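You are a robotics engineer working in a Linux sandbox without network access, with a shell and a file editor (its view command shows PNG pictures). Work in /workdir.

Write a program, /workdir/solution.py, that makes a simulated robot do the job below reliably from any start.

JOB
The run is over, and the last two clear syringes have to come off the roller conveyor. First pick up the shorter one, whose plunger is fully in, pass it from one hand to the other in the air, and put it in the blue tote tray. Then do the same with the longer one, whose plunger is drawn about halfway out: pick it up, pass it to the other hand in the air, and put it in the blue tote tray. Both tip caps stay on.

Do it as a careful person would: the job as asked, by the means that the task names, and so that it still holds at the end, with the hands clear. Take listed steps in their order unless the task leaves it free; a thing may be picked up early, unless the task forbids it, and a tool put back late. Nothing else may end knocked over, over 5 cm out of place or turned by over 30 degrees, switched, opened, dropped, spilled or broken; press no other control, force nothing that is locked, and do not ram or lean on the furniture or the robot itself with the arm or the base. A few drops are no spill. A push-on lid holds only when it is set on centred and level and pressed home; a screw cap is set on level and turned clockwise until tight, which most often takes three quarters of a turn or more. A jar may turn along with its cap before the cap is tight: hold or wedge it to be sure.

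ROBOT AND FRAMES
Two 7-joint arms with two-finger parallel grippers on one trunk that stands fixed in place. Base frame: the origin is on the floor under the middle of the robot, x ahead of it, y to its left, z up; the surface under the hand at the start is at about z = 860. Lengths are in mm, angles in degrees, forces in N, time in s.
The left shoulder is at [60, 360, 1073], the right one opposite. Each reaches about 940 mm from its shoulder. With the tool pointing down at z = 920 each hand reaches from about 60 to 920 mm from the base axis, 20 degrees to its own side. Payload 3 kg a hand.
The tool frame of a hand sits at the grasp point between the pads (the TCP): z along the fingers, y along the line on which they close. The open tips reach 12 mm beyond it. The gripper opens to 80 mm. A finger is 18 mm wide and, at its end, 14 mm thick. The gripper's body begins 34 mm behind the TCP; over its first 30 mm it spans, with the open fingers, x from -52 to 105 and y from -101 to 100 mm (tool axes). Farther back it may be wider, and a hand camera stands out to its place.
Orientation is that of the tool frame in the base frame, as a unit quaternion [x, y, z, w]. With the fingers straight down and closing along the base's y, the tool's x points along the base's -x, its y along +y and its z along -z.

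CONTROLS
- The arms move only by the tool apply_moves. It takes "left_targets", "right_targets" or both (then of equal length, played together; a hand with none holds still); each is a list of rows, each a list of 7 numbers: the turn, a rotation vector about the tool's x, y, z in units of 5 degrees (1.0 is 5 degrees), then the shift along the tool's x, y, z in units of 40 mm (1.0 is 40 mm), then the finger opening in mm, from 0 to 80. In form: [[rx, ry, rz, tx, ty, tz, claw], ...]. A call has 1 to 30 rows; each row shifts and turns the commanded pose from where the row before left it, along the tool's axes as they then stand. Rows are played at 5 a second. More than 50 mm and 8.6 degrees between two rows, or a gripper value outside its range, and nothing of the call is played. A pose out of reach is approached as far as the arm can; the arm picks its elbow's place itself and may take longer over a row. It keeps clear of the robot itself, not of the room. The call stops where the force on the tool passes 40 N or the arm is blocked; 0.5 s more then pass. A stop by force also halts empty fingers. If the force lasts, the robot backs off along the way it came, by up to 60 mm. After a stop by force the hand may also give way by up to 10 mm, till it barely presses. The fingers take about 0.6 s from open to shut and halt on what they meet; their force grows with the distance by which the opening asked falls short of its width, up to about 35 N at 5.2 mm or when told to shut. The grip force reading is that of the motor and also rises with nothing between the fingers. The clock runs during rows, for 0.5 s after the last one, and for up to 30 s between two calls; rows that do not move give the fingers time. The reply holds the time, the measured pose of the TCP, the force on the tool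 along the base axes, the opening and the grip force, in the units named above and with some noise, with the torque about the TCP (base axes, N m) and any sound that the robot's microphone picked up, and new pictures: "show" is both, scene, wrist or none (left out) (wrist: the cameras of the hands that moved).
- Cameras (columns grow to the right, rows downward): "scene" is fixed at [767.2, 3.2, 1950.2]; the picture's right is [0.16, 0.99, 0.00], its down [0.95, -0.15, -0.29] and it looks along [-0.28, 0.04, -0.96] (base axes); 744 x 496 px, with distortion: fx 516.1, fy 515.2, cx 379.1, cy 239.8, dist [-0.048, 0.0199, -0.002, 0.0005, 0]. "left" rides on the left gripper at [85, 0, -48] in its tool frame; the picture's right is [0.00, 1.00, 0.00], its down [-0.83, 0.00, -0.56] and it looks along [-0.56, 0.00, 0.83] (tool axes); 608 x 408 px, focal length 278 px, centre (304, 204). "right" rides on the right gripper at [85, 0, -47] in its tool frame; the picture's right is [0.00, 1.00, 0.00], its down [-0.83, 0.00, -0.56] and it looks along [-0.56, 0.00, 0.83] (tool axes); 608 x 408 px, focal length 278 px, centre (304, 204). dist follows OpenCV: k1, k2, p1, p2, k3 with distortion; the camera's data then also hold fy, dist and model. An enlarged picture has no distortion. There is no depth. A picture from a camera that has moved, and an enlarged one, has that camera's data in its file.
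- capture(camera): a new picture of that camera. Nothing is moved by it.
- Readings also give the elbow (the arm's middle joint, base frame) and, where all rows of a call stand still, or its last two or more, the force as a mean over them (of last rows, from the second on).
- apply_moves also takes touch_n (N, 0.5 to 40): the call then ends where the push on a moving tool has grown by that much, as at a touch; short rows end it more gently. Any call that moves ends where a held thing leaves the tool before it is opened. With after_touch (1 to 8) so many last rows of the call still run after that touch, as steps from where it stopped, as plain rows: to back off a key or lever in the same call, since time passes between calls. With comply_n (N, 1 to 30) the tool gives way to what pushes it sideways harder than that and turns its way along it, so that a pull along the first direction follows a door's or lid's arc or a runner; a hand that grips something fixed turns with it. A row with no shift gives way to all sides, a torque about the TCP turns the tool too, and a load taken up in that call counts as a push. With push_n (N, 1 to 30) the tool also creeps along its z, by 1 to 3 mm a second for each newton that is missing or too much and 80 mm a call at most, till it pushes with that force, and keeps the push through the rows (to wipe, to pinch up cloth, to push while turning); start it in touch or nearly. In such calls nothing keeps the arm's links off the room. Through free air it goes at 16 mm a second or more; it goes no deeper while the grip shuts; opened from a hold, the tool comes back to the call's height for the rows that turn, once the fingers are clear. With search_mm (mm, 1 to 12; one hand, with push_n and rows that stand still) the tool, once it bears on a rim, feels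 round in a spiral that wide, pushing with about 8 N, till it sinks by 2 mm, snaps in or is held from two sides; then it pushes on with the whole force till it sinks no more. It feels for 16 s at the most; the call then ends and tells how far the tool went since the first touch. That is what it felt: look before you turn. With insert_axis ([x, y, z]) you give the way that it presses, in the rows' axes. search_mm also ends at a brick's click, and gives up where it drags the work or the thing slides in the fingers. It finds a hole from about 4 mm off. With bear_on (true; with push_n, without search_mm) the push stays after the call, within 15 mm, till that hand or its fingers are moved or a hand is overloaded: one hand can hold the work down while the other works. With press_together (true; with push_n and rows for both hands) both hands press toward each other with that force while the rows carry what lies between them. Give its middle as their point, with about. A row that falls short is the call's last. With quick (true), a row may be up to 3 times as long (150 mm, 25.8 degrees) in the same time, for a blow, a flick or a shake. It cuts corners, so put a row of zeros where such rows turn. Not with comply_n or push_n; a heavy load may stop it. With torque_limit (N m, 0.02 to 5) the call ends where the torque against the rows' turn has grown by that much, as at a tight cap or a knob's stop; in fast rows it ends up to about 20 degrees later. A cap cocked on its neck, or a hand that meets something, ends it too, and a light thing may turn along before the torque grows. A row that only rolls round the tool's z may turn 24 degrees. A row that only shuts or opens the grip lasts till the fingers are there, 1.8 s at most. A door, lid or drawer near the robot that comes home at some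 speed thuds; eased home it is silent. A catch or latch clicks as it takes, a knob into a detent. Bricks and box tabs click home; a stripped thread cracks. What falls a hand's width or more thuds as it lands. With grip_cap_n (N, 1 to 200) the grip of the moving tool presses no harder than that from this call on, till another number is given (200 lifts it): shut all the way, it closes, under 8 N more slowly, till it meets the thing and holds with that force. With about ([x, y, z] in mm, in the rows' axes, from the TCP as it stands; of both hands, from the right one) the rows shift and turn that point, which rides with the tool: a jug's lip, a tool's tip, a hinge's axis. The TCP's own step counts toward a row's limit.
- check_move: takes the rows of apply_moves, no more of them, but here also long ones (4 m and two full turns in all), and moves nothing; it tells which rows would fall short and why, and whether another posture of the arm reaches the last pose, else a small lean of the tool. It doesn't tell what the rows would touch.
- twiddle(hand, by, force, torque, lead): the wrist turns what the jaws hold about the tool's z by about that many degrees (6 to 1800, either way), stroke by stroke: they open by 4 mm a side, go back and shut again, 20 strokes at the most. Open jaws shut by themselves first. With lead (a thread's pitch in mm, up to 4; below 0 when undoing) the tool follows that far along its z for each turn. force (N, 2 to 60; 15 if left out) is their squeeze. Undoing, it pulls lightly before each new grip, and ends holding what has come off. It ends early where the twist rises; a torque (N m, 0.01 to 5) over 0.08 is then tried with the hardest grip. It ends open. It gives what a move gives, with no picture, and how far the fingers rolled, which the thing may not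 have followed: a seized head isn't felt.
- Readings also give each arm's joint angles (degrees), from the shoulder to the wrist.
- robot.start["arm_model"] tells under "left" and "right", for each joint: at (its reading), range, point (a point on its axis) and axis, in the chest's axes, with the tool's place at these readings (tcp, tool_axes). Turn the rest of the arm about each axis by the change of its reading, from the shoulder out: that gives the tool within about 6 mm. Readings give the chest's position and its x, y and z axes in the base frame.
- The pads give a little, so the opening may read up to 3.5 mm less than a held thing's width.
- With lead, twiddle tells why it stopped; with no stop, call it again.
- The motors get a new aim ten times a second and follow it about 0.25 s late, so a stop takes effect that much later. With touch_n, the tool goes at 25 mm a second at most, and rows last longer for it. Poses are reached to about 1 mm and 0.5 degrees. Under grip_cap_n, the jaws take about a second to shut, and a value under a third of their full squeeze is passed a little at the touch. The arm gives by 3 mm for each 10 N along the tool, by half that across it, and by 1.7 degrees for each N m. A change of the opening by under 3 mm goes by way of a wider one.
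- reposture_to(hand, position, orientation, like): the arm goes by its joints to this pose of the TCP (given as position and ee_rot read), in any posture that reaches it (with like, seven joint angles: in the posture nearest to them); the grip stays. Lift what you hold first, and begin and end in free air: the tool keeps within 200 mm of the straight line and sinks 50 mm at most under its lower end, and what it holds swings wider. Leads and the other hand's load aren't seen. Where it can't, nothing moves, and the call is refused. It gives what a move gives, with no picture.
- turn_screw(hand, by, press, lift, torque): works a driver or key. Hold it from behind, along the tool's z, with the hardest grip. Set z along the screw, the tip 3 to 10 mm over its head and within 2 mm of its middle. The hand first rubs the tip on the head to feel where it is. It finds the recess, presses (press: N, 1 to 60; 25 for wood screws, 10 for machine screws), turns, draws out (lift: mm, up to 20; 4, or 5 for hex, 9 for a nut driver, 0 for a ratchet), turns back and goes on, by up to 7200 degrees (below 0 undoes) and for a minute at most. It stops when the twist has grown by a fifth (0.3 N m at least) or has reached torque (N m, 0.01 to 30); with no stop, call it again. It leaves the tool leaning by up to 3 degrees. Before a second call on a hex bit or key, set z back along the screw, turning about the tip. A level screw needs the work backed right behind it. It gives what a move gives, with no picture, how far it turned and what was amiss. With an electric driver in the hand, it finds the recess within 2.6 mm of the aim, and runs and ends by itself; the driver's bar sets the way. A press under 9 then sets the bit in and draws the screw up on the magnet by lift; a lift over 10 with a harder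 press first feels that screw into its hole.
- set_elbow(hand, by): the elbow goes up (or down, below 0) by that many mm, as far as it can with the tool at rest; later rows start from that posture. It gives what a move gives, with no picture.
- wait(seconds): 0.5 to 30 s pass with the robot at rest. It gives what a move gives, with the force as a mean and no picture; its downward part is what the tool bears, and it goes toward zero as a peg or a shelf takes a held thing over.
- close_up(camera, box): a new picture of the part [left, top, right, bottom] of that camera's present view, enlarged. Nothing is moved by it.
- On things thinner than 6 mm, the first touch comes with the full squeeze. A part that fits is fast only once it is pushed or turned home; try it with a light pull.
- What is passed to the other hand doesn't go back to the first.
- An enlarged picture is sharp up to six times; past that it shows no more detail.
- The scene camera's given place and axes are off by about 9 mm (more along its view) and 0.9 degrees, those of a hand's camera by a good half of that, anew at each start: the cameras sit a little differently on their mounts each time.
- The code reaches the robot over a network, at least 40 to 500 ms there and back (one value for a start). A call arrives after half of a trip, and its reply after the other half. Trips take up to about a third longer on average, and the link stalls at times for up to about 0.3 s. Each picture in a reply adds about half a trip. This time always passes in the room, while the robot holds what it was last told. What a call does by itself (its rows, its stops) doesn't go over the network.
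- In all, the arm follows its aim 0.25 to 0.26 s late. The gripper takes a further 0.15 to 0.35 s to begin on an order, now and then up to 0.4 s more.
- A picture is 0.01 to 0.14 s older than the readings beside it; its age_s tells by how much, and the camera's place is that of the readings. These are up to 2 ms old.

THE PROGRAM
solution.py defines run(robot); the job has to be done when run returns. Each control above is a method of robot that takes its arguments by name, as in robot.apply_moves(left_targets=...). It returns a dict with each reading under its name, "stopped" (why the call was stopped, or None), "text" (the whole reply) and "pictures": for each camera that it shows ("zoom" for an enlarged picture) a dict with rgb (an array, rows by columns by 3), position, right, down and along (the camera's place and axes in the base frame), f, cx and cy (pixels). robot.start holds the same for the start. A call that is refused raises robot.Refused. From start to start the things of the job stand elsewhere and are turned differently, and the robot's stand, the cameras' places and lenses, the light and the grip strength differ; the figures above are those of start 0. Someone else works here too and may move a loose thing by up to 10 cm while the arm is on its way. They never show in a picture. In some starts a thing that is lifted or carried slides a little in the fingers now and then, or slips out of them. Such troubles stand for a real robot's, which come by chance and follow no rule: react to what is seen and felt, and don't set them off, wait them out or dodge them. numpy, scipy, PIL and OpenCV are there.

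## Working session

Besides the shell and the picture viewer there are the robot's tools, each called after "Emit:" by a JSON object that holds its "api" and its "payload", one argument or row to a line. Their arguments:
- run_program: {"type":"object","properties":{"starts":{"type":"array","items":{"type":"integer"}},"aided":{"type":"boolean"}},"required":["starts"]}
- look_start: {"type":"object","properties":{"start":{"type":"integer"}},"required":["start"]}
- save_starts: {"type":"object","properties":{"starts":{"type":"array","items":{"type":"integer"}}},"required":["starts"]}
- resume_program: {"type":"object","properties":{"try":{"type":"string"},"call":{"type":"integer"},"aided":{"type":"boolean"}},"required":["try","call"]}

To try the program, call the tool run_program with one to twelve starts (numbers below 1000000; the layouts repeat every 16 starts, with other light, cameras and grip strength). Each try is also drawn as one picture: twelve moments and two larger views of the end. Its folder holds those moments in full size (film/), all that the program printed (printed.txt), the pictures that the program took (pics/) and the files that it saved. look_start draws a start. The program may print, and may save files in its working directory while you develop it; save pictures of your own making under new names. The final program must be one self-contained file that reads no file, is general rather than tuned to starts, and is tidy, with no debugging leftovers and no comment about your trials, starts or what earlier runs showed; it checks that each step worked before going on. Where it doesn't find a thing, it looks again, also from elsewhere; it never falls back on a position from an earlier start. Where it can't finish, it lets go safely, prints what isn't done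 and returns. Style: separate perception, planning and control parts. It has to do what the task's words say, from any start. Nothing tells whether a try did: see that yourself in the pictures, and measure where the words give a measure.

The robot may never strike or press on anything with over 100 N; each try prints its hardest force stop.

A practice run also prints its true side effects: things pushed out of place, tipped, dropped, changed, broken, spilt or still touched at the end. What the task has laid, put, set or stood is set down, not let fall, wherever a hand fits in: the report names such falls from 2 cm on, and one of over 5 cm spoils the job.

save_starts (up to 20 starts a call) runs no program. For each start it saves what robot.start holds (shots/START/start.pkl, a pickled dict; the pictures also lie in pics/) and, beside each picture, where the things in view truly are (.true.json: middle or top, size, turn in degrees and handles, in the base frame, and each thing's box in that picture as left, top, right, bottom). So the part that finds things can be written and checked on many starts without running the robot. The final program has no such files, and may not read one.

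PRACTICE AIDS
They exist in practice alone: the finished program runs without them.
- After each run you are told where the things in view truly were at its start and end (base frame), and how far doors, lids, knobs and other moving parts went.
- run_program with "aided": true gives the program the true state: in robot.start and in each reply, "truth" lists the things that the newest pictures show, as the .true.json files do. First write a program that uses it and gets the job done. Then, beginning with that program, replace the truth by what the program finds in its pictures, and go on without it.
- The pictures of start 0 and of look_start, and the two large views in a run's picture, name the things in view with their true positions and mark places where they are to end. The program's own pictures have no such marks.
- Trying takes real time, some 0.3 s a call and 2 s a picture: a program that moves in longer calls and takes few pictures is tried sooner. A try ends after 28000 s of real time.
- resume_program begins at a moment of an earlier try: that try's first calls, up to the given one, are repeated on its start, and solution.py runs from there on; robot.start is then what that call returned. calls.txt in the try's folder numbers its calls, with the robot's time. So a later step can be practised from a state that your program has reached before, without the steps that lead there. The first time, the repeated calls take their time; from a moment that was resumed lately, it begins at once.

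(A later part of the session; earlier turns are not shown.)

```bash
cd /workdir; cat src/a_head.py src/e_job.py
```

```text
"""Take two syringes off a roller conveyor, pass each from hand to hand, and lay them in a blue tray.

Lengths are in mm, angles in degrees, forces in N, and places in the robot's base frame.
The file has four parts: perception, planning, control, and the job that ties them together.
"""
import itertools
from dataclasses import dataclass, replace

import cv2
import numpy as np
from scipy.ndimage import map_coordinates
from scipy.spatial.transform import Rotation

UP = np.array([0.0, 0.0, 1.0])
HANDS = ('left', 'right')
TABLE_Z = 860.0

# The tray: half its length and width at the rim, and the heights of its rim and floor.
TRAY_HALF = np.array([135.0, 95.0])
TRAY_RIM_Z = TABLE_Z + 45.0
TRAY_FLOOR_Z = TABLE_Z + 4.0

# A syringe: stations along its axis, counted from the barrel's middle toward the plunger, and radii.
CAP_END, SHOULDER, STOPPER_IN, FLANGE, THUMB_IN = -84.0, -46.5, -27.0, 57.0, 66.0
CAP_RADIUS, STOPPER_RADIUS, BARREL_RADIUS, FLANGE_RADIUS = 3.7, 7.0, 8.8, 13.2
DRAWN_OUT = 18.0

# A finger pad in the tool frame: half its width, its two ends along z, and its thickness at front and base.
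PAD_HALF_WIDTH, PAD_BASE, PAD_TIP, PAD_FRONT, PAD_BACK = 8.0, -4.0, 12.0, 9.55, 8.0


def unit(vector):
    return vector / np.linalg.norm(vector, axis=-1, keepdims=True)


def turn(rotation_vector):
    return Rotation.from_rotvec(rotation_vector, degrees=True).as_matrix()


def heading(vector):
    return float(np.degrees(np.arctan2(vector[1], vector[0])))


def flat_distance(a, b):
    return float(np.hypot(a[0] - b[0], a[1] - b[1]))


@dataclass(frozen=True)
class Frame:
    """A place and three axes, which are the matrix's columns."""
    origin: np.ndarray
    axes: np.ndarray

    def to_parent(self, points):
        return self.origin + np.asarray(points, float) @ self.axes.T

    def to_local(self, points):
        return (np.asarray(points, float) - self.origin) @ self.axes

    def carry(self, local):
        return Frame(self.to_parent(local.origin), self.axes @ local.axes)

    def relative(self, other):
        return Frame(self.to_local(other.origin), self.axes.T @ other.axes)

    def varied(self, changes):
        """Origins and axes after each change: a shift and a rotation vector in the frame's own axes."""
        changes = np.atleast_2d(changes)
        return self.to_parent(changes[:, :3]), self.axes @ turn(changes[:, 3:])

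    def changed(self, change):
        origins, axes = self.varied(change)
        return Frame(origins[0], axes[0])


@dataclass(frozen=True)
class Syringe:
    """The frame's x runs from the tip to the plunger; drawn is how far the plunger is out.

    A stray syringe has left its place on the rollers, so it may lie aslant and on any background.
    """
    frame: Frame
    drawn: float
    quality: float
    stray: bool = False

    @property
    def kind(self):
        return 'longer' if self.drawn > DRAWN_OUT else 'shorter'

    def point(self, station):
        return self.frame.to_parent([station, 0.0, 0.0])

    def spine(self):
        return np.linspace(self.point(CAP_END), self.point(THUMB_IN + self.drawn), 20)


@dataclass(frozen=True)
class Tray:
    """The frame sits in the middle of the rim, with x along the long side."""
    frame: Frame
    quality: float

    def room(self, points):
        """The least distance by which the points lie inside the rim, seen from above."""
        return float(np.min(TRAY_HALF - np.abs(self.frame.to_local(points)[..., :2])))


# ---------------------------------------------------------------------------------------------------------------------
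# The job
# ---------------------------------------------------------------------------------------------------------------------

KINDS = ('shorter', 'longer')
SEARCH_Z = TABLE_Z + 22.0
LIKELY, SURE = 0.4, 0.55


class Job:
    def __init__(self, robot):
        self.robot = robot
        self.arms = Arms(robot)
        self.correction = {}
        self.tray = None
        self.first_scene = None
        self.sighted = {}       # where each kind of syringe was last seen
        self.laid = {}          # the syringes that lie in the tray, in the tray's frame
        self.capped = {}        # whether their tip caps were seen
        self.carried = None     # the syringe in hand, in the tool's frame
        self.conveyor = None    # the conveyor's direction, if the carried syringe came out of one of its grooves

    # Looking

    def look(self, hand):
        return hand_view(self.arms.picture(hand), hand, self.correction[hand])

    def scene(self):
        """A picture from the scene camera, with the empty hands out of its way."""
        for hand in HANDS:
            if hand not in self.arms.holding:
                self.arms.park(hand)
        return View(self.robot.capture(camera='scene')['pictures']['scene'])

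    def sweep(self, near=None):
        """Pictures from the hands, which together cover all that is in reach."""
        for hand, viewpoint in [] if self.arms.holding else search_poses(near):
            self.arms.park(OTHER[hand])
            self.arms.travel(hand, viewpoint)
            yield self.look(hand)

    def note_syringes(self, view):
        found = [syringe for syringe in find_syringes(view, SEARCH_Z) if syringe.quality > LIKELY]
        for syringe in reversed(found):
            if syringe.quality > SURE or syringe.kind not in self.sighted:
                self.sighted[syringe.kind] = syringe
        return found

    def in_tray(self):
        return [replace(syringe, frame=self.tray.frame.carry(syringe.frame)) for syringe in self.laid.values()]

    def update_tray(self, tray):
        """Take a new sighting of the tray, keeping its two ends apart."""
        if self.tray and tray.frame.axes[:, 0] @ self.tray.frame.axes[:, 0] < 0:
            tray = replace(tray, frame=tray.frame.changed([0, 0, 0, 0, 0, 180]))
        self.tray = tray

    def search_tray(self, views):
        for view in itertools.chain(views, self.sweep()):
            tray = find_tray(view)
            if tray and tray.quality > 0.5:
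                return self.update_tray(tray)
        raise Stuck('the blue tray was not found')

    def prepare(self):
        """Calibrate both hand cameras, and get a first idea of where the tray and the syringes are."""
        start = self.robot.start
        for hand in HANDS:
            self.arms.opening[hand] = PICK_OPENING
        self.arms.glide({hand: parking_pose(hand) for hand in HANDS}, 40.0, settle=2)
        readings = [start, self.arms.picture(*HANDS)]
        for hand in HANDS:
            self.arms.raise_elbow(hand)
            change, quality = calibrate_camera(readings, hand)
            self.correction[hand] = change if quality > 0.3 else np.zeros(6)
        self.first_scene = self.scene()
        left, right = (hand_view(start, hand, self.correction[hand]) for hand in HANDS)
        self.search_tray([left, right, self.first_scene])
        for view in (self.first_scene, View(start['pictures']['scene']), right):
            if len(self.sighted) < len(KINDS):
                self.note_syringes(view)

    def hints(self, kind, near):
        """Places worth a closer look, from ever more pictures. near is where the syringe was lost, if it was."""
        if kind in self.sighted:
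            near = self.sighted[kind].frame.origin
            yield self.sighted.pop(kind)
        scene = self.scene()
        yield from [syringe for syringe in self.note_syringes(scene) if syringe.kind == kind]
        if near is not None:
            yield from find_changes(self.first_scene, scene, np.array([near[0], near[1], SEARCH_Z]))
        for view in self.sweep(near):
            yield from [syringe for syringe in self.note_syringes(view) if syringe.kind == kind]

    def recognise(self, view, kind, hint):
        """The syringe of this kind in a picture taken above the hint, or None."""
        if hint.stray:
            found = find_strays(view, hint)
        else:
            found = [refit_lying(view, syringe) for syringe in self.note_syringes(view) if syringe.kind == kind]
        return next((syringe for syringe in found if syringe.kind == kind and syringe.quality > SURE), None)

    def locate(self, kind, hands, near):
        """Find the syringe and hover over it with the first of these hands that reaches it."""
        for hint in self.hints(kind, near):
            for _ in range(3):
                hand = next((hand for hand in hands if within_reach(hand, hint.frame.origin)), None)
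                if hand is None:
                    break
                self.arms.park(OTHER[hand])
                self.arms.opening[hand] = PICK_OPENING
                self.arms.travel(hand, hover_pose(hand, hint))
                hint = self.recognise(self.look(hand), kind, hint)
                if hint is None:
                    break
                if self.arms.is_at(hand, hover_pose(hand, hint), 40.0):
                    return hand, hint
        raise Stuck('it was not found within reach')

    # Picking up

    def pick_up(self, hand, syringe, station):
        """Take hold of the barrel and lift it, setting it down again for a deeper grip where that is needed."""
        arms = self.arms
        self.grasp(hand, syringe, station)
        rest = arms.tool(hand)
        self.conveyor = rest.axes[:, 1] if is_shallow(self.carried.frame) else None
        if self.conveyor is not None:
            arms.glide({hand: shifted(rest, UP * 13.0)}, 4.0)
            rest = roller_top(rest, self.conveyor, self.tray)
        for _ in range(3):
            if is_shallow(self.carried.frame):
                self.deepen_grip(hand, rest)
            if not arms.close(hand, FULL_GRIP):
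                raise Setback('the fingers did not keep hold of the barrel')
            arms.rise(hand, CARRY_Z, 10.0)
            self.measure_grip(hand, self.look(hand))
            if not is_shallow(self.carried.frame):
                break

    def grasp(self, hand, syringe, station):
        """Take a last close look, go down till the fingertips touch, and close them lightly on the barrel."""
        arms = self.arms
        above = shifted(grasp_pose(hand, syringe, station), UP * 36.0)
        arms.move(hand, shifted(above, UP * 35.0), 20.0)
        if arms.feel_down(hand, above, 5.0, 4.0):
            raise Setback('something was in the way of the hand')
        closer = refit_lying(self.look(hand), syringe)
        if closer.quality < LIKELY or flat_distance(closer.point(station), syringe.point(station)) > 12.0:
            raise Setback('it was no longer where it had been seen')
        goal = grasp_pose(hand, closer, station)
        arms.move(hand, shifted(goal, UP * 28.0), 8.0, tolerance=1.8)
        arms.feel_down(hand, shifted(goal, UP * (GRIP_DEPTH - 1.0)))
        if arms.tool(hand).origin[2] - goal.origin[2] > 17.0 or not arms.close(hand, LIGHT_GRIP):
            raise Setback('the fingers did not get hold of the barrel')
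        self.carried = Syringe(upright(arms.tool(hand).relative(closer.frame)), syringe.drawn, closer.quality)

    def deepen_grip(self, hand, rest):
        """In a groove the fingertips only reach the barrel's middle: rest it on a roller and slide down over it."""
        arms = self.arms
        arms.glide({hand: shifted(rest, UP * 13.0)}, 6.0)
        arms.close(hand, LIGHT_GRIP)
        arms.feel_down(hand, shifted(rest, UP * -6.0), 2.0, 20.0)
        held = self.carried.frame
        self.carried = replace(self.carried, frame=Frame(np.array([held.origin[0], 0.0, 2.0]), held.axes))

    def measure_grip(self, hand, view):
        self.carried = replace(self.carried, frame=refit_held(view, self.arms.tool(hand), self.carried.frame))

    # Passing

    def carry_to_tray(self, hand):
        for waypoint in carry_route(self.arms.tool(hand), self.tray, self.conveyor):
            self.arms.move(hand, waypoint, 25.0, tolerance=40.0)
        self.conveyor = None
        self.arms.raise_elbow(hand)
        self.measure_grip(hand, self.look(hand))

    def pass_over(self, giver):
        """Both hands turn level and face each other; the giver opens only once the other hand has the barrel."""
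        arms, taker = self.arms, OTHER[giver]
        arms.move(giver, offer_pose(giver, self.tray), 15.0, tolerance=15.0)
        take = take_pose(arms.tool(giver), self.carried.frame)
        arms.opening[taker] = PASS_OPENING
        arms.move(taker, shifted(take, take.axes[:, 2] * -130.0), tolerance=15.0)
        arms.move(taker, shifted(take, take.axes[:, 2] * -40.0), 25.0, tolerance=3.0)
        take = take_pose(arms.tool(giver), self.carried.frame)
        arms.move(taker, take, 8.0, tolerance=2.0)
        if not arms.close(taker, FULL_GRIP):
            raise Setback(f'the {taker} hand did not get hold of it')
        held = arms.tool(taker).relative(arms.tool(giver).carry(self.carried.frame))
        self.carried = replace(self.carried, frame=upright(held))
        arms.open(giver, PASS_OPENING)

    # Laying down

    def survey_tray(self, hand):
        """Look into the tray from above, and bring its place and that of the syringes in it up to date."""
        for _ in range(4):
            self.arms.move(hand, tray_look_pose(hand, self.tray, self.in_tray()), 25.0, tolerance=60.0)
            view = self.look(hand)
            tray = find_tray(view)
            if tray is None:
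                self.search_tray([self.scene()])
                continue
            moved = flat_distance(tray.frame.origin, self.tray.frame.origin)
            self.update_tray(tray)
            if tray.quality > 0.5 and moved < 50.0:
                return view
        raise Stuck('the blue tray could not be seen clearly')

    def find_in_tray(self, view, expected):
        """The syringe in the tray's frame, or None if the picture does not show it in the tray."""
        found = [refit_lying(view, expected)]
        if found[0].quality < SURE:
            found = find_syringes(view, TRAY_FLOOR_Z + 11.0, 5)
        for syringe in found:
            if syringe.kind == expected.kind and syringe.quality > LIKELY and self.tray.room(syringe.spine()) > -3.0:
                return replace(syringe, frame=self.tray.frame.relative(syringe.frame))
        return None

    def lay_down(self, hand):
        """Set the carried syringe down in the tray, and give its place there."""
        arms = self.arms
        for attempt in range(4):
            view = self.survey_tray(hand)
            self.measure_grip(hand, view)
            for syringe in self.in_tray():
                self.laid[syringe.kind] = self.find_in_tray(view, syringe) or self.laid[syringe.kind]
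            slot = slot_pose(hand, self.tray, self.carried, self.in_tray())
            arms.move(hand, at_height(slot, TRAY_RIM_Z + 42.0), 20.0, tolerance=3.0)
            if (attempt > 1 or tray_is_at(self.look(hand), self.tray)) and self.touch_down(hand, slot):
                place = arms.tool(hand).carry(self.carried.frame)
                self.let_go(hand)
                return replace(self.carried, frame=place)
            arms.rise(hand, CARRY_Z)
        raise Stuck('no free place on the floor of the tray was reached')

    def touch_down(self, hand, slot):
        """Lower the syringe till it rests, and tell whether that is at the height of the slot."""
        arms = self.arms
        touched = (arms.feel_down(hand, shifted(slot, UP * 16.0), 3.0, 2.5)
                   or arms.feel_down(hand, shifted(slot, UP * -10.0)))
        if touched and 7.0 < arms.tool(hand).origin[2] - slot.origin[2] < 26.0:
            arms.close(hand, LIGHT_GRIP)
            arms.feel_down(hand, shifted(slot, UP * -3.0), 1.0, 4.0)
        return touched and arms.tool(hand).origin[2] - slot.origin[2] < 14.0

    def let_go(self, hand):
        self.arms.open(hand, LAY_OPENING)
        self.arms.rise(hand, CARRY_Z, 12.0)

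    # The whole

    def clear_hands(self):
        """Open each empty hand, and take it away from the other hand and from the table."""
        arms = self.arms
        empty = [hand for hand in HANDS if hand not in arms.holding]
        level = [hand for hand in empty if not points_down(arms.tool(hand))]
        for hand in empty:
            if arms.opening[hand] < LAY_OPENING:
                arms.open(hand, PASS_OPENING if hand in level else PICK_OPENING)
            if hand in level:
                arms.draw_back(hand)
            arms.rise(hand, CARRY_Z)
        for hand in level:
            arms.park(hand)

    def confirm(self, hand, expected):
        """Check from above that the syringe lies in the tray, together with those that were laid there before."""
        view = self.survey_tray(hand)
        for syringe in [*self.in_tray(), expected]:
            lying = self.find_in_tray(view, syringe)
            if lying:
                self.laid[syringe.kind] = lying
                self.capped[syringe.kind] = cap_is_on(view, replace(lying, frame=self.tray.frame.carry(lying.frame)))
        if expected.kind not in self.laid:
            raise Setback('it was not seen in the tray')

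    def transfer(self, kind):
        """Pick up one syringe, pass it to the other hand, and lay it in the tray."""
        arms, near, passed = self.arms, None, False
        hands = ('right', 'left')
        hand = hands[0]
        for attempt in range(8):
            try:
                self.clear_hands()
                if not arms.holding:
                    hand, syringe = self.locate(kind, hands, near)
                    stations = free_stations(hand, syringe, self.tray, self.in_tray())
                    if passed and self.tray.room(syringe.spine()) > 0.0 and (not stations or attempt > 3):
                        print(f'The {kind} syringe fell into the tray, and could not be set down there by hand.')
                        return self.confirm(hand, syringe)
                    if not stations:
                        raise Stuck('there is no room for the fingers beside it')
                    self.pick_up(hand, syringe, stations[attempt // 2 % len(stations)])
                if self.conveyor is not None or not passed:
                    self.carry_to_tray(hand)
                if not passed:
                    self.pass_over(hand)
                    passed, hand = True, OTHER[hand]
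                    hands = (hand,)
                    self.clear_hands()
                return self.confirm(hand, self.lay_down(hand))
            except Setback as setback:
                print(f'The {kind} syringe: {setback}; trying again.')
                near = arms.tool(hand).origin
                self.sighted.pop(kind, None)
        raise Stuck('too many tries failed')

    def finish(self):
        """Set down whatever is still held, and take both hands away."""
        arms = self.arms
        for hand in sorted(arms.holding):
            arms.park(OTHER[hand])
            slot = slot_pose(hand, self.tray, self.carried, self.in_tray())
            arms.glide({hand: at_height(slot, LOOK_Z)}, 25.0)
            arms.glide({hand: at_height(arms.tool(hand), CARRY_Z)}, 20.0)
            self.touch_down(hand, at_height(arms.tool(hand), slot.origin[2]))
            self.let_go(hand)
        self.clear_hands()
        for hand in HANDS:
            arms.park(hand)


def run(robot):
    job = Job(robot)
    try:
        job.prepare()
        for kind in KINDS:
            job.transfer(kind)
    except (Stuck, Setback, robot.Refused) as trouble:
        print(f'Stopped: {trouble}.')
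    try:
        job.finish()
    except (Setback, robot.Refused) as trouble:
        print(f'The hands could not be taken away: {trouble}.')
    for kind in KINDS:
        if kind not in job.laid:
            print(f'Not done: the {kind} syringe has not been passed over and put in the tray.')
        else:
            cap = 'with its cap on' if job.capped[kind] else 'but its cap was not seen'
            print(f'The {kind} syringe is in the tray, {cap}.')
```

```bash
cd /workdir; cat src/b_perception.py
```

```text
# ---------------------------------------------------------------------------------------------------------------------
# Perception
# ---------------------------------------------------------------------------------------------------------------------

def tool_frame(reading, hand):
    return Frame(np.array(reading[f'{hand}_position'], float),
                 Rotation.from_quat(reading[f'{hand}_ee_rot']).as_matrix())


def camera_frame(picture):
    axes = np.column_stack([picture['right'], picture['down'], picture['along']])
    return Frame(np.array(picture['position'], float), Rotation.from_matrix(axes).as_matrix())


class View:
    """A picture and its camera. Rows from finger_row on show the camera's own gripper."""

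    def __init__(self, picture, frame=None, colour_penalty=1.0):
        self.frame = frame or camera_frame(picture)
        self.focal = np.array([picture['f'], picture.get('fy', picture['f'])], float)
        self.centre = np.array([picture['cx'], picture['cy']], float) - 0.5
        self.distortion = picture.get('dist')
        rgb = np.asarray(picture['rgb'], np.float32)
        self.size = np.array(rgb.shape[1::-1])
        self.finger_row = self.size[1]
        smooth = cv2.GaussianBlur(rgb, (0, 0), 0.6)
        self.colours = np.log(smooth + 20.0)
        self.whiteness = np.log(np.maximum(smooth.min(axis=2) - colour_penalty * np.ptp(smooth, axis=2), 0.0) + 30.0)
        red, green, blue = cv2.split(smooth)
        saturation = np.minimum(blue - red, 1.6 * (blue - green)) / (blue + red + 12.0)
        self.blueness = np.clip((saturation - 0.26) / 0.14, 0.0, 1.0)
        self._slopes = {}

    def pixels(self, camera_points):
        depth = camera_points[..., 2:]
        flat = np.where(depth > 1.0, camera_points[..., :2] / np.maximum(depth, 1.0), 5.0)
        if self.distortion is not None:
            k1, k2, p1, p2, _ = self.distortion
            x, y = flat[..., 0], flat[..., 1]
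            r2 = np.minimum(x * x + y * y, 2.0)
            gain = 1.0 + k1 * r2 + k2 * r2 * r2
            flat = np.stack([x * gain + 2 * p1 * x * y + p2 * (r2 + 2 * x * x),
                             y * gain + 2 * p2 * x * y + p1 * (r2 + 2 * y * y)], axis=-1)
        return flat * self.focal + self.centre

    def project(self, points):
        return self.pixels(self.frame.to_local(points))

    def shows(self, pixels):
        return np.all((pixels >= 1) & (pixels <= self.size - 2), axis=-1)

    def sample(self, image, pixels):
        return map_coordinates(image, [pixels[..., 1], pixels[..., 0]], order=1, mode='nearest')

    def edge_match(self, pixels, ahead, blur, softness, glow=0.0):
        """How the picture's slope lies to an outline that runs from each pixel toward the one ahead.

        Gives the slope's part across the outline (1: a clear edge, brighter on the right) and its part along it.
        glow is the number of pixels by which the bright side seems to spread over the dark one.
        """
        if blur not in self._slopes:
            smooth = cv2.GaussianBlur(self.whiteness, (0, 0), blur)
            self._slopes[blur] = [slope * 2.5 * blur for slope in np.gradient(smooth)[::-1]]
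        step = ahead - pixels
        dx, dy = np.moveaxis(step, -1, 0) / (np.linalg.norm(step, axis=-1) + 1e-9)
        places = pixels + np.stack([glow * dy, -glow * dx], axis=-1)
        gx, gy = (self.sample(slope, places) for slope in self._slopes[blur])
        scale = self.shows(pixels) / np.sqrt(gx * gx + gy * gy + softness ** 2)
        return (gy * dx - gx * dy) * scale, (gx * dx + gy * dy) * scale

    def top_view(self, image, middle, half, pitch):
        """The image spread over the level plane through middle, with each cell's place and whether it is seen."""
        offsets = np.arange(-half, half + pitch / 2, pitch)
        x, y = np.meshgrid(offsets, offsets)
        places = middle + np.dstack([x, y, np.zeros_like(x)])
        pixels = self.project(places).astype(np.float32)
        seen = self.shows(pixels) & (pixels[..., 1] < self.finger_row)
        return cv2.remap(image, pixels, None, cv2.INTER_LINEAR, borderMode=cv2.BORDER_REPLICATE), places, seen

    def aim(self, height):
        """Where the middle of the picture meets a level plane, and how far around that the picture reaches."""
        along = self.frame.axes[:, 2]
        distance = (self.frame.origin[2] - height) / max(-along[2], 0.5)
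        middle = self.frame.origin + along * distance
        return np.array([middle[0], middle[1], height]), float(np.clip(1.3 * distance, 200.0, 750.0))


def grid(*ranges):
    return np.array(list(itertools.product(*ranges)), float)


def climb(score, start, steps, halvings=4):
    """Walk uphill from start on a score that takes many parameter rows at once; a step of 0 locks a parameter."""
    best = np.array(start, float)
    moves = grid(*[(0.0, -step, step) if step else (0.0,) for step in steps])
    moves = moves[np.count_nonzero(moves, axis=1) <= 3]
    for _ in range(halvings):
        for _ in range(12):
            scores = score(best + moves)
            choice = int(np.argmax(scores))
            if choice == 0:
                break
            best = best + moves[choice]
        moves = moves / 2
    return best, float(scores[choice])


def stroke(start, end, count, weight):
    """Rows of point, direction and weight along a straight edge."""
    start, end = np.array(start, float), np.array(end, float)
    share = (np.arange(count)[:, None] + 0.5) / count
    return np.column_stack([start + share * (end - start), np.tile([*unit(end - start), weight], (count, 1))])


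def mirrored(edges):
    """The edges together with their mirror image in y, which keeps the same side on its right."""
    return np.vstack([edges, edges * [1, -1, 1, -1, 1, -1, 1]])


def pad_edges(gap):
    """The outline of the dark finger pads in the tool frame, with the brighter side on its right."""
    x, inner = PAD_HALF_WIDTH, gap / 2 + 1.5
    front, back = gap / 2 + PAD_FRONT, gap / 2 + PAD_BACK
    return mirrored(np.vstack([stroke((x, front, PAD_BASE), (x, front, PAD_TIP), 10, 1.0),
                               stroke((-x, back, PAD_BASE), (x, back, PAD_BASE), 8, 1.0),
                               stroke((x, front, PAD_TIP), (x, inner, PAD_TIP), 5, 0.6),
                               stroke((-x, inner, PAD_BASE), (-x, back, PAD_BASE), 5, 0.6)]))


def calibrate_camera(readings, hand):
    """The change that takes a hand camera's given frame to its true one, found from where it sees its own pads."""
    shots = []
    for reading in readings:
        picture = reading['pictures'][hand]
        mount = tool_frame(reading, hand).relative(camera_frame(picture))
        shots.append((View(picture, mount, colour_penalty=0.0), pad_edges(reading[f'{hand}_finger_gap'])))

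    def score(changes, blur):
        total = 0.0
        for view, edges in shots:
            origins, axes = view.frame.varied(changes)
            points = (edges[:, :3] - origins[:, None]) @ axes
            ahead = points + 0.1 * edges[:, 3:6] @ axes
            across, _ = view.edge_match(view.pixels(points), view.pixels(ahead), blur, 0.5)
            total = total + across @ edges[:, 6] / edges[:, 6].sum()
        return total / len(shots) - 0.01 * np.sum(changes[:, 3:] ** 2, axis=1)

    sideways = np.arange(-15, 15.1, 1.5)
    changes = grid(sideways, sideways, np.arange(-27, 27.1, 3), [0], [0], [0])
    starts = changes[np.argsort(-score(changes, 2.5))[:3]]
    rough = max((climb(lambda c: score(c, 2.5), start, (1, 1, 2, 0, 0, 0), 2) for start in starts), key=lambda f: f[1])
    return climb(lambda c: score(c, 0.9), rough[0], (0.4, 0.4, 0.8, 0, 0, 0.4))


def hand_view(reading, hand, correction):
    picture = reading['pictures'][hand]
    view = View(picture, camera_frame(picture).changed(correction))
    view.finger_row = view.project(tool_frame(reading, hand).to_parent([PAD_HALF_WIDTH, 0.0, PAD_TIP]))[1] - 3
    return view


def arc(station, radius, angles, weight):
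    """Rows of point, direction and weight on a circle round the syringe's axis."""
    a = np.radians(angles)
    zero = np.zeros_like(a)
    return np.column_stack([zero + station, radius * np.cos(a), radius * np.sin(a),
                            zero, -np.sin(a), np.cos(a), zero + weight])


# A syringe's outline, with x along its axis and z toward the camera. The sides have the syringe on their right.
SYRINGE_SIDES = mirrored(np.vstack([
    stroke((-37, BARREL_RADIUS, 0), (47, BARREL_RADIUS, 0), 20, 1.0),
    stroke((SHOULDER + 1, 7.3, 0), (-39, 8.2, 0), 2, 1.0),
    stroke((SHOULDER - 0.5, 4.5, 0), (SHOULDER + 0.5, 6.7, 0), 2, 2.0)]))
SYRINGE_MARKS = mirrored(np.vstack([
    stroke((CAP_END + 5, CAP_RADIUS - 0.6, 0), (SHOULDER - 3, CAP_RADIUS + 0.4, 0), 8, 1.0),
    stroke((CAP_END, 0, 0), (CAP_END, 2, 0), 1, 2.0),
    arc(FLANGE, FLANGE_RADIUS, [-36, -24, -12, 0, 12, 24, 36], 1.0)]))
SYRINGE_EDGES = np.vstack([SYRINGE_SIDES, SYRINGE_MARKS])
SYRINGE_WEIGHTS = SYRINGE_EDGES[:, 6] / SYRINGE_EDGES[:, 6].sum()
IS_SIDE = np.arange(len(SYRINGE_EDGES)) < len(SYRINGE_SIDES)
IS_CROSSWISE = np.abs(SYRINGE_EDGES[:, 3]) < 0.8
SHOULDER_POINTS = np.flatnonzero(np.abs(SYRINGE_EDGES[:, 0] - SHOULDER) < 1).reshape(2, -1)
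GLOW = 0.6


def facing(view, origins, axes):
    """Syringe axes rolled so that z points toward the camera."""
    along = axes[..., 0]
    side = unit(np.cross(view.frame.origin - origins, along))
    return np.stack([along, side, np.cross(along, side)], axis=-1)


def outline_match(view, frame, changes, blur, bright):
    """For each change of the frame, how well each outline point fits, and whether it is in the picture.

    With bright, the barrel has to be much lighter than what lies behind it; without, any faint edge counts.
    """
    origins, axes = frame.varied(changes)
    to_base = facing(view, origins, axes).transpose(0, 2, 1)
    points = origins[:, None] + SYRINGE_EDGES[:, :3] @ to_base
    pixels = view.project(points)
    ahead = view.project(points + 0.1 * SYRINGE_EDGES[:, 3:6] @ to_base)
    across, along = view.edge_match(pixels, ahead, blur, 0.25 if bright else 0.03, GLOW * bright * IS_SIDE)
    return np.where(bright & IS_SIDE, across, across ** 2 - along ** 2), view.shows(pixels)


def plunger_travel(view, frame):
    """How far the plunger is out, from where its dark stopper sits in the barrel, and how much darker that is."""
    stations = np.arange(-46.0, 56.0)
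    barrel = Frame(frame.origin, facing(view, frame.origin, frame.axes))
    x, y = grid(stations, np.linspace(-6, 6, 9)).T
    pixels = view.project(barrel.to_parent(np.column_stack([x, y, np.sqrt(STOPPER_RADIUS ** 2 - y ** 2)])))
    profile = np.median(view.sample(view.whiteness, pixels).reshape(len(stations), -1), axis=1)

    def level(start, end):
        return profile[(stations >= start) & (stations <= end)].mean()

    travels = np.arange(-2.0, 56.0)
    contrasts = [min(level(at - 18, at - 11), level(at + 10, at + 18)) - level(at - 8, at + 8)
                 for at in STOPPER_IN + travels]
    best = int(np.argmax(contrasts))
    return max(float(travels[best]), 0.0), float(contrasts[best])


def fit_outline(view, frame, trials, steps, leeway, bright=True):
    """The syringe frame that fits best near the given one, and how well it fits.

    trials are the changes tried first, steps those of the refinement, and leeway says what change is unremarkable.
    """
    def score(changes, blur):
        match, _ = outline_match(view, frame, changes, blur, bright)
        return match @ SYRINGE_WEIGHTS - 0.01 * np.sum((changes / leeway) ** 2, axis=1)

    pixels_per_mm = view.focal[0] / max(view.frame.to_local(frame.origin)[2], 50.0)
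    coarse, fine = (round(float(np.clip(mm * pixels_per_mm, 0.7, 3.0)), 1) for mm in (1.3 if bright else 0.7, 0.4))
    change = trials[np.argmax(score(trials, coarse))]
    change, _ = climb(lambda c: score(c, coarse), change, steps, 1)
    change, _ = climb(lambda c: score(c, fine), change, np.array(steps) / 2, 3)
    (match,), (seen,) = outline_match(view, frame, change, fine, bright)
    if bright:
        ends = match[SHOULDER_POINTS].mean(axis=1).min() / 0.6
    else:
        ends = match[IS_CROSSWISE].sum() / max(seen[IS_CROSSWISE].sum(), 1) / 0.45
    quality = match @ SYRINGE_WEIGHTS / max(seen @ SYRINGE_WEIGHTS, 0.7) * np.clip(ends, 0.3, 1.0)
    return frame.changed(change), float(quality)


def fit_syringe(view, *search):
    frame, quality = fit_outline(view, *search)
    drawn, stopper = plunger_travel(view, frame)
    return Syringe(frame, drawn, quality * float(np.clip(stopper / 0.08, 0.5, 1.0)))


def light_bars(view, height, count):
    """Frames of the most barrel-like light strips that the picture shows on a level plane."""
    middle, half = view.aim(height)
    pitch = 2.0
    image, places, seen = view.top_view(np.exp(view.whiteness), middle, half, pitch)
    size = image.shape[0]
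    pivot = ((size - 1) / 2, (size - 1) / 2)
    best, best_angle = np.zeros_like(image), np.zeros_like(image)
    for angle in np.arange(0.0, 180.0, 6.0):
        spin = cv2.getRotationMatrix2D(pivot, angle, 1.0)
        level = cv2.warpAffine(image, spin, (size, size), borderMode=cv2.BORDER_REPLICATE)
        strip = cv2.blur(level, (13, 7))
        piece = (strip - np.maximum(np.roll(strip, 9, axis=0), np.roll(strip, -9, axis=0))) / (strip + 100.0)
        pieces = np.stack([np.roll(piece, shift, axis=1) for shift in (-13, 0, 13)])
        bar = (pieces.min(axis=0) + pieces.mean(axis=0)) / 2
        bar *= cv2.warpAffine(seen.astype(np.float32), spin, (size, size))
        bar -= 0.7 * np.maximum(np.maximum(np.roll(bar, 65, axis=1), np.roll(bar, -65, axis=1)), 0.0)
        bar = cv2.warpAffine(bar, spin, (size, size), flags=cv2.INTER_LINEAR | cv2.WARP_INVERSE_MAP)
        best_angle[bar > best] = angle
        best = np.maximum(best, bar)
    frames = []
    while len(frames) < count and best.max() > 0.02:
        cell = np.unravel_index(np.argmax(best), best.shape)
        frames.append(Frame(places[cell], turn([0, 0, best_angle[cell]])))
        best[np.all(np.abs(frames[-1].to_local(places)) < [45, 14, 1], axis=-1)] = 0.0
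    return frames


def find_syringes(view, height, count=10):
    """The syringes that lie at about this height, the clearest first."""
    trials = grid(np.arange(-10, 11, 2.5), [-2, 0, 2], [0], [0], [0], [-3, 0, 3])
    starts = grid([-22, 0, 22], [0], [0], [0], [0], [0, 180])
    found = [fit_syringe(view, bar.changed(start), trials, (1.5, 1, 2, 0, 0, 1), np.array([40, 20, 15, 1, 1, 20]))
             for bar in light_bars(view, height, count) for start in starts]
    return distinct([syringe for syringe in found if syringe.quality > 0.3])


def distinct(syringes):
    kept = []
    for syringe in sorted(syringes, key=lambda s: -s.quality):
        if not any(np.all(np.abs(other.frame.to_local(syringe.frame.origin)[:2]) < [90, 14]) for other in kept):
            kept.append(syringe)
    return kept


def find_changes(before, after, near):
    """Syringe-sized patches around a place that differ between two pictures of one camera, the nearest first.

    Each is given twice, since the tip may be at either end.
    """
    change = after.colours - before.colours
    change = np.abs(cv2.GaussianBlur(change - np.median(change, axis=(0, 1)), (0, 0), 0.6)).max(axis=2)
    image, places, seen = after.top_view(change, near, 400.0, 2.0)
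    mask = cv2.morphologyEx(((image > 0.07) & seen).astype(np.uint8), cv2.MORPH_CLOSE, np.ones((5, 5), np.uint8))
    _, labels, stats, _ = cv2.connectedComponentsWithStats(mask)
    patches = []
    for label in np.flatnonzero(stats[1:, cv2.CC_STAT_AREA] > 450) + 1:
        middle, sides, angle = cv2.minAreaRect(places[labels == label, :2].astype(np.float32))
        if 110.0 < max(sides) < 240.0:
            for yaw in angle + np.array([0.0, 180.0] if sides[0] > sides[1] else [90.0, 270.0]):
                patches.append(Syringe(Frame(np.array([*middle, near[2]]), turn([0, 0, yaw])), 0.0, 0.0, stray=True))
    return sorted(patches, key=lambda patch: flat_distance(patch.frame.origin, near))


def find_strays(view, hint):
    """Syringes within a few centimetres of a hint, on any background, at any slant and with either end first."""
    level = Frame(hint.frame.origin, turn([0, 0, heading(hint.frame.axes[:, 0])]))
    yaws = np.add.outer([0, 180], np.arange(-18, 19, 2)).ravel()
    starts = grid(np.arange(-28, 29, 7), np.arange(-36, 37, 1.5), [0], [0], [0], yaws)
    trials = grid(np.arange(-12, 13, 3), [-1.5, 0, 1.5], [-12, -5, 2, 9], [0], [-12, -4, 4, 12], [-1.5, 0, 1.5])
    found = []
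    for bright, blur in ((True, 2.0), (False, 1.2)):
        scores = outline_match(view, level, starts, blur, bright)[0] @ SYRINGE_WEIGHTS
        for _ in range(8):
            start = starts[np.argmax(scores)]
            scores[np.all(np.abs(starts - start) < [15, 5, 1, 1, 1, 5], axis=1)] = -1.0
            found.append(fit_syringe(view, level.changed(start), trials, (1.5, 0.7, 2, 0, 2, 0.7),
                                     np.array([30, 20, 15, 1, 12, 12]), bright))
    return distinct([replace(syringe, stray=True) for syringe in found])


def refit_lying(view, syringe):
    """The same syringe in a closer picture."""
    if not syringe.stray:
        trials = grid(np.arange(-12, 13, 2), np.arange(-6, 7, 1.5), [-8, -4, 0, 4, 8], [0], [0], [-3, 0, 3])
        return fit_syringe(view, syringe.frame, trials, (1, 0.7, 1.5, 0, 1, 0.8), np.array([20, 12, 8, 1, 2.5, 8]))
    trials = grid(np.arange(-9, 10, 3), np.arange(-4, 5), [-8, -4, 0, 4], [0], [-5, 0, 5], [-2, 0, 2])
    fits = [fit_syringe(view, syringe.frame, trials, (1, 0.5, 1.5, 0, 1, 0.6), np.array([10, 6, 8, 1, 8, 4]), bright)
            for bright in (True, False)]
    return replace(max(fits, key=lambda fit: fit.quality), stray=True)


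def refit_held(view, tool, held):
    """A held syringe's frame in the tool's. It may have slid along the pads or tilted, but not gone sideways."""
    trials = grid(np.arange(-8, 9, 2), [0], np.arange(-10, 7, 2), [0], np.arange(-12, 13, 3), [0])
    frame, quality = fit_outline(view, tool.carry(held), trials, (1, 0.4, 1, 0, 1, 0.4), np.array([5, 1, 5, 1, 6, 1]))
    return tool.relative(frame) if quality > 0.45 else held


def cap_is_on(view, syringe):
    (match,), _ = outline_match(view, syringe.frame, np.zeros(6), 0.8, False)
    return match[SYRINGE_EDGES[:, 0] < SHOULDER - 15.0].mean() > 0.35


def tray_outline_score(view, frame, changes, band):
    """For each change of the tray's frame: the share of its outline that is blue inside only, and the share in view."""
    side = np.linspace(-0.85, 0.85, 14)
    ones = np.ones_like(side)
    rim = np.vstack([np.column_stack([sign * ones, side]) for sign in (-1, 1)]
                    + [np.column_stack([side, sign * ones]) for sign in (-1, 1)])
    outward = np.trunc(rim)
    origins, axes = frame.varied(changes)

    def blue(offset, drop):
        local = np.column_stack([rim * TRAY_HALF + outward * offset, np.full(len(rim), -drop)])
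        pixels = view.project(origins[:, None] + local @ axes.transpose(0, 2, 1))
        return view.sample(view.blueness, pixels), view.shows(pixels)

    total = 0.0
    for offset in (band / 3, band):
        (inside, seen), (beside, seen_beside) = blue(-offset, 0.0), blue(offset, 0.0)
        beside_foot, _ = blue(offset - 6.0, TRAY_RIM_Z - TABLE_Z)
        total = total + np.mean((inside - np.minimum(beside, beside_foot)) * seen * seen_beside, axis=1)
    return total / 2, np.mean(seen * seen_beside, axis=1)


def tray_is_at(view, tray):
    (match,), (share,) = tray_outline_score(view, tray.frame, np.zeros(6), 18.0)
    return match >= 0.3 * share


def fit_tray(view, frame):
    change = np.zeros(6)
    for band in (20.0, 6.0):
        change, quality = climb(lambda c: tray_outline_score(view, frame, c, band)[0] - 1e-5 * np.sum(c ** 2, 1),
                                change, np.array([1, 1, 0, 0, 0, 0.4]) * band / 2.5, 3)
    return Tray(frame.changed(change), quality)


def find_tray(view):
    """The best match for the tray in the picture, or None."""
    middle, half = view.aim(TRAY_RIM_Z)
    pitch = 6.0
    image, places, seen = view.top_view(view.blueness, middle, half + 100.0, pitch)
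    image = (image - 0.3) * seen
    offsets = np.arange(-33, 34) * pitch
    cells = np.dstack(np.meshgrid(offsets, offsets))
    fits = []
    for angle in np.arange(0.0, 180.0, 6.0):
        axes = turn([0, 0, angle])
        depth = np.min(TRAY_HALF - np.abs(cells @ axes[:2, :2]), axis=-1)
        kernel = (depth > 0).astype(np.float32) - ((depth <= 0) & (depth > -24))
        response = cv2.filter2D(image.astype(np.float32), -1, kernel, borderType=cv2.BORDER_CONSTANT)
        cell = np.unravel_index(np.argmax(response), response.shape)
        fits.append((response[cell], Frame(places[cell], axes)))
    fits.sort(key=lambda fit: -fit[0])
    tray = max((fit_tray(view, frame) for _, frame in fits[:4]), key=lambda t: t.quality)
    return tray if tray.quality > 0.3 else None
```

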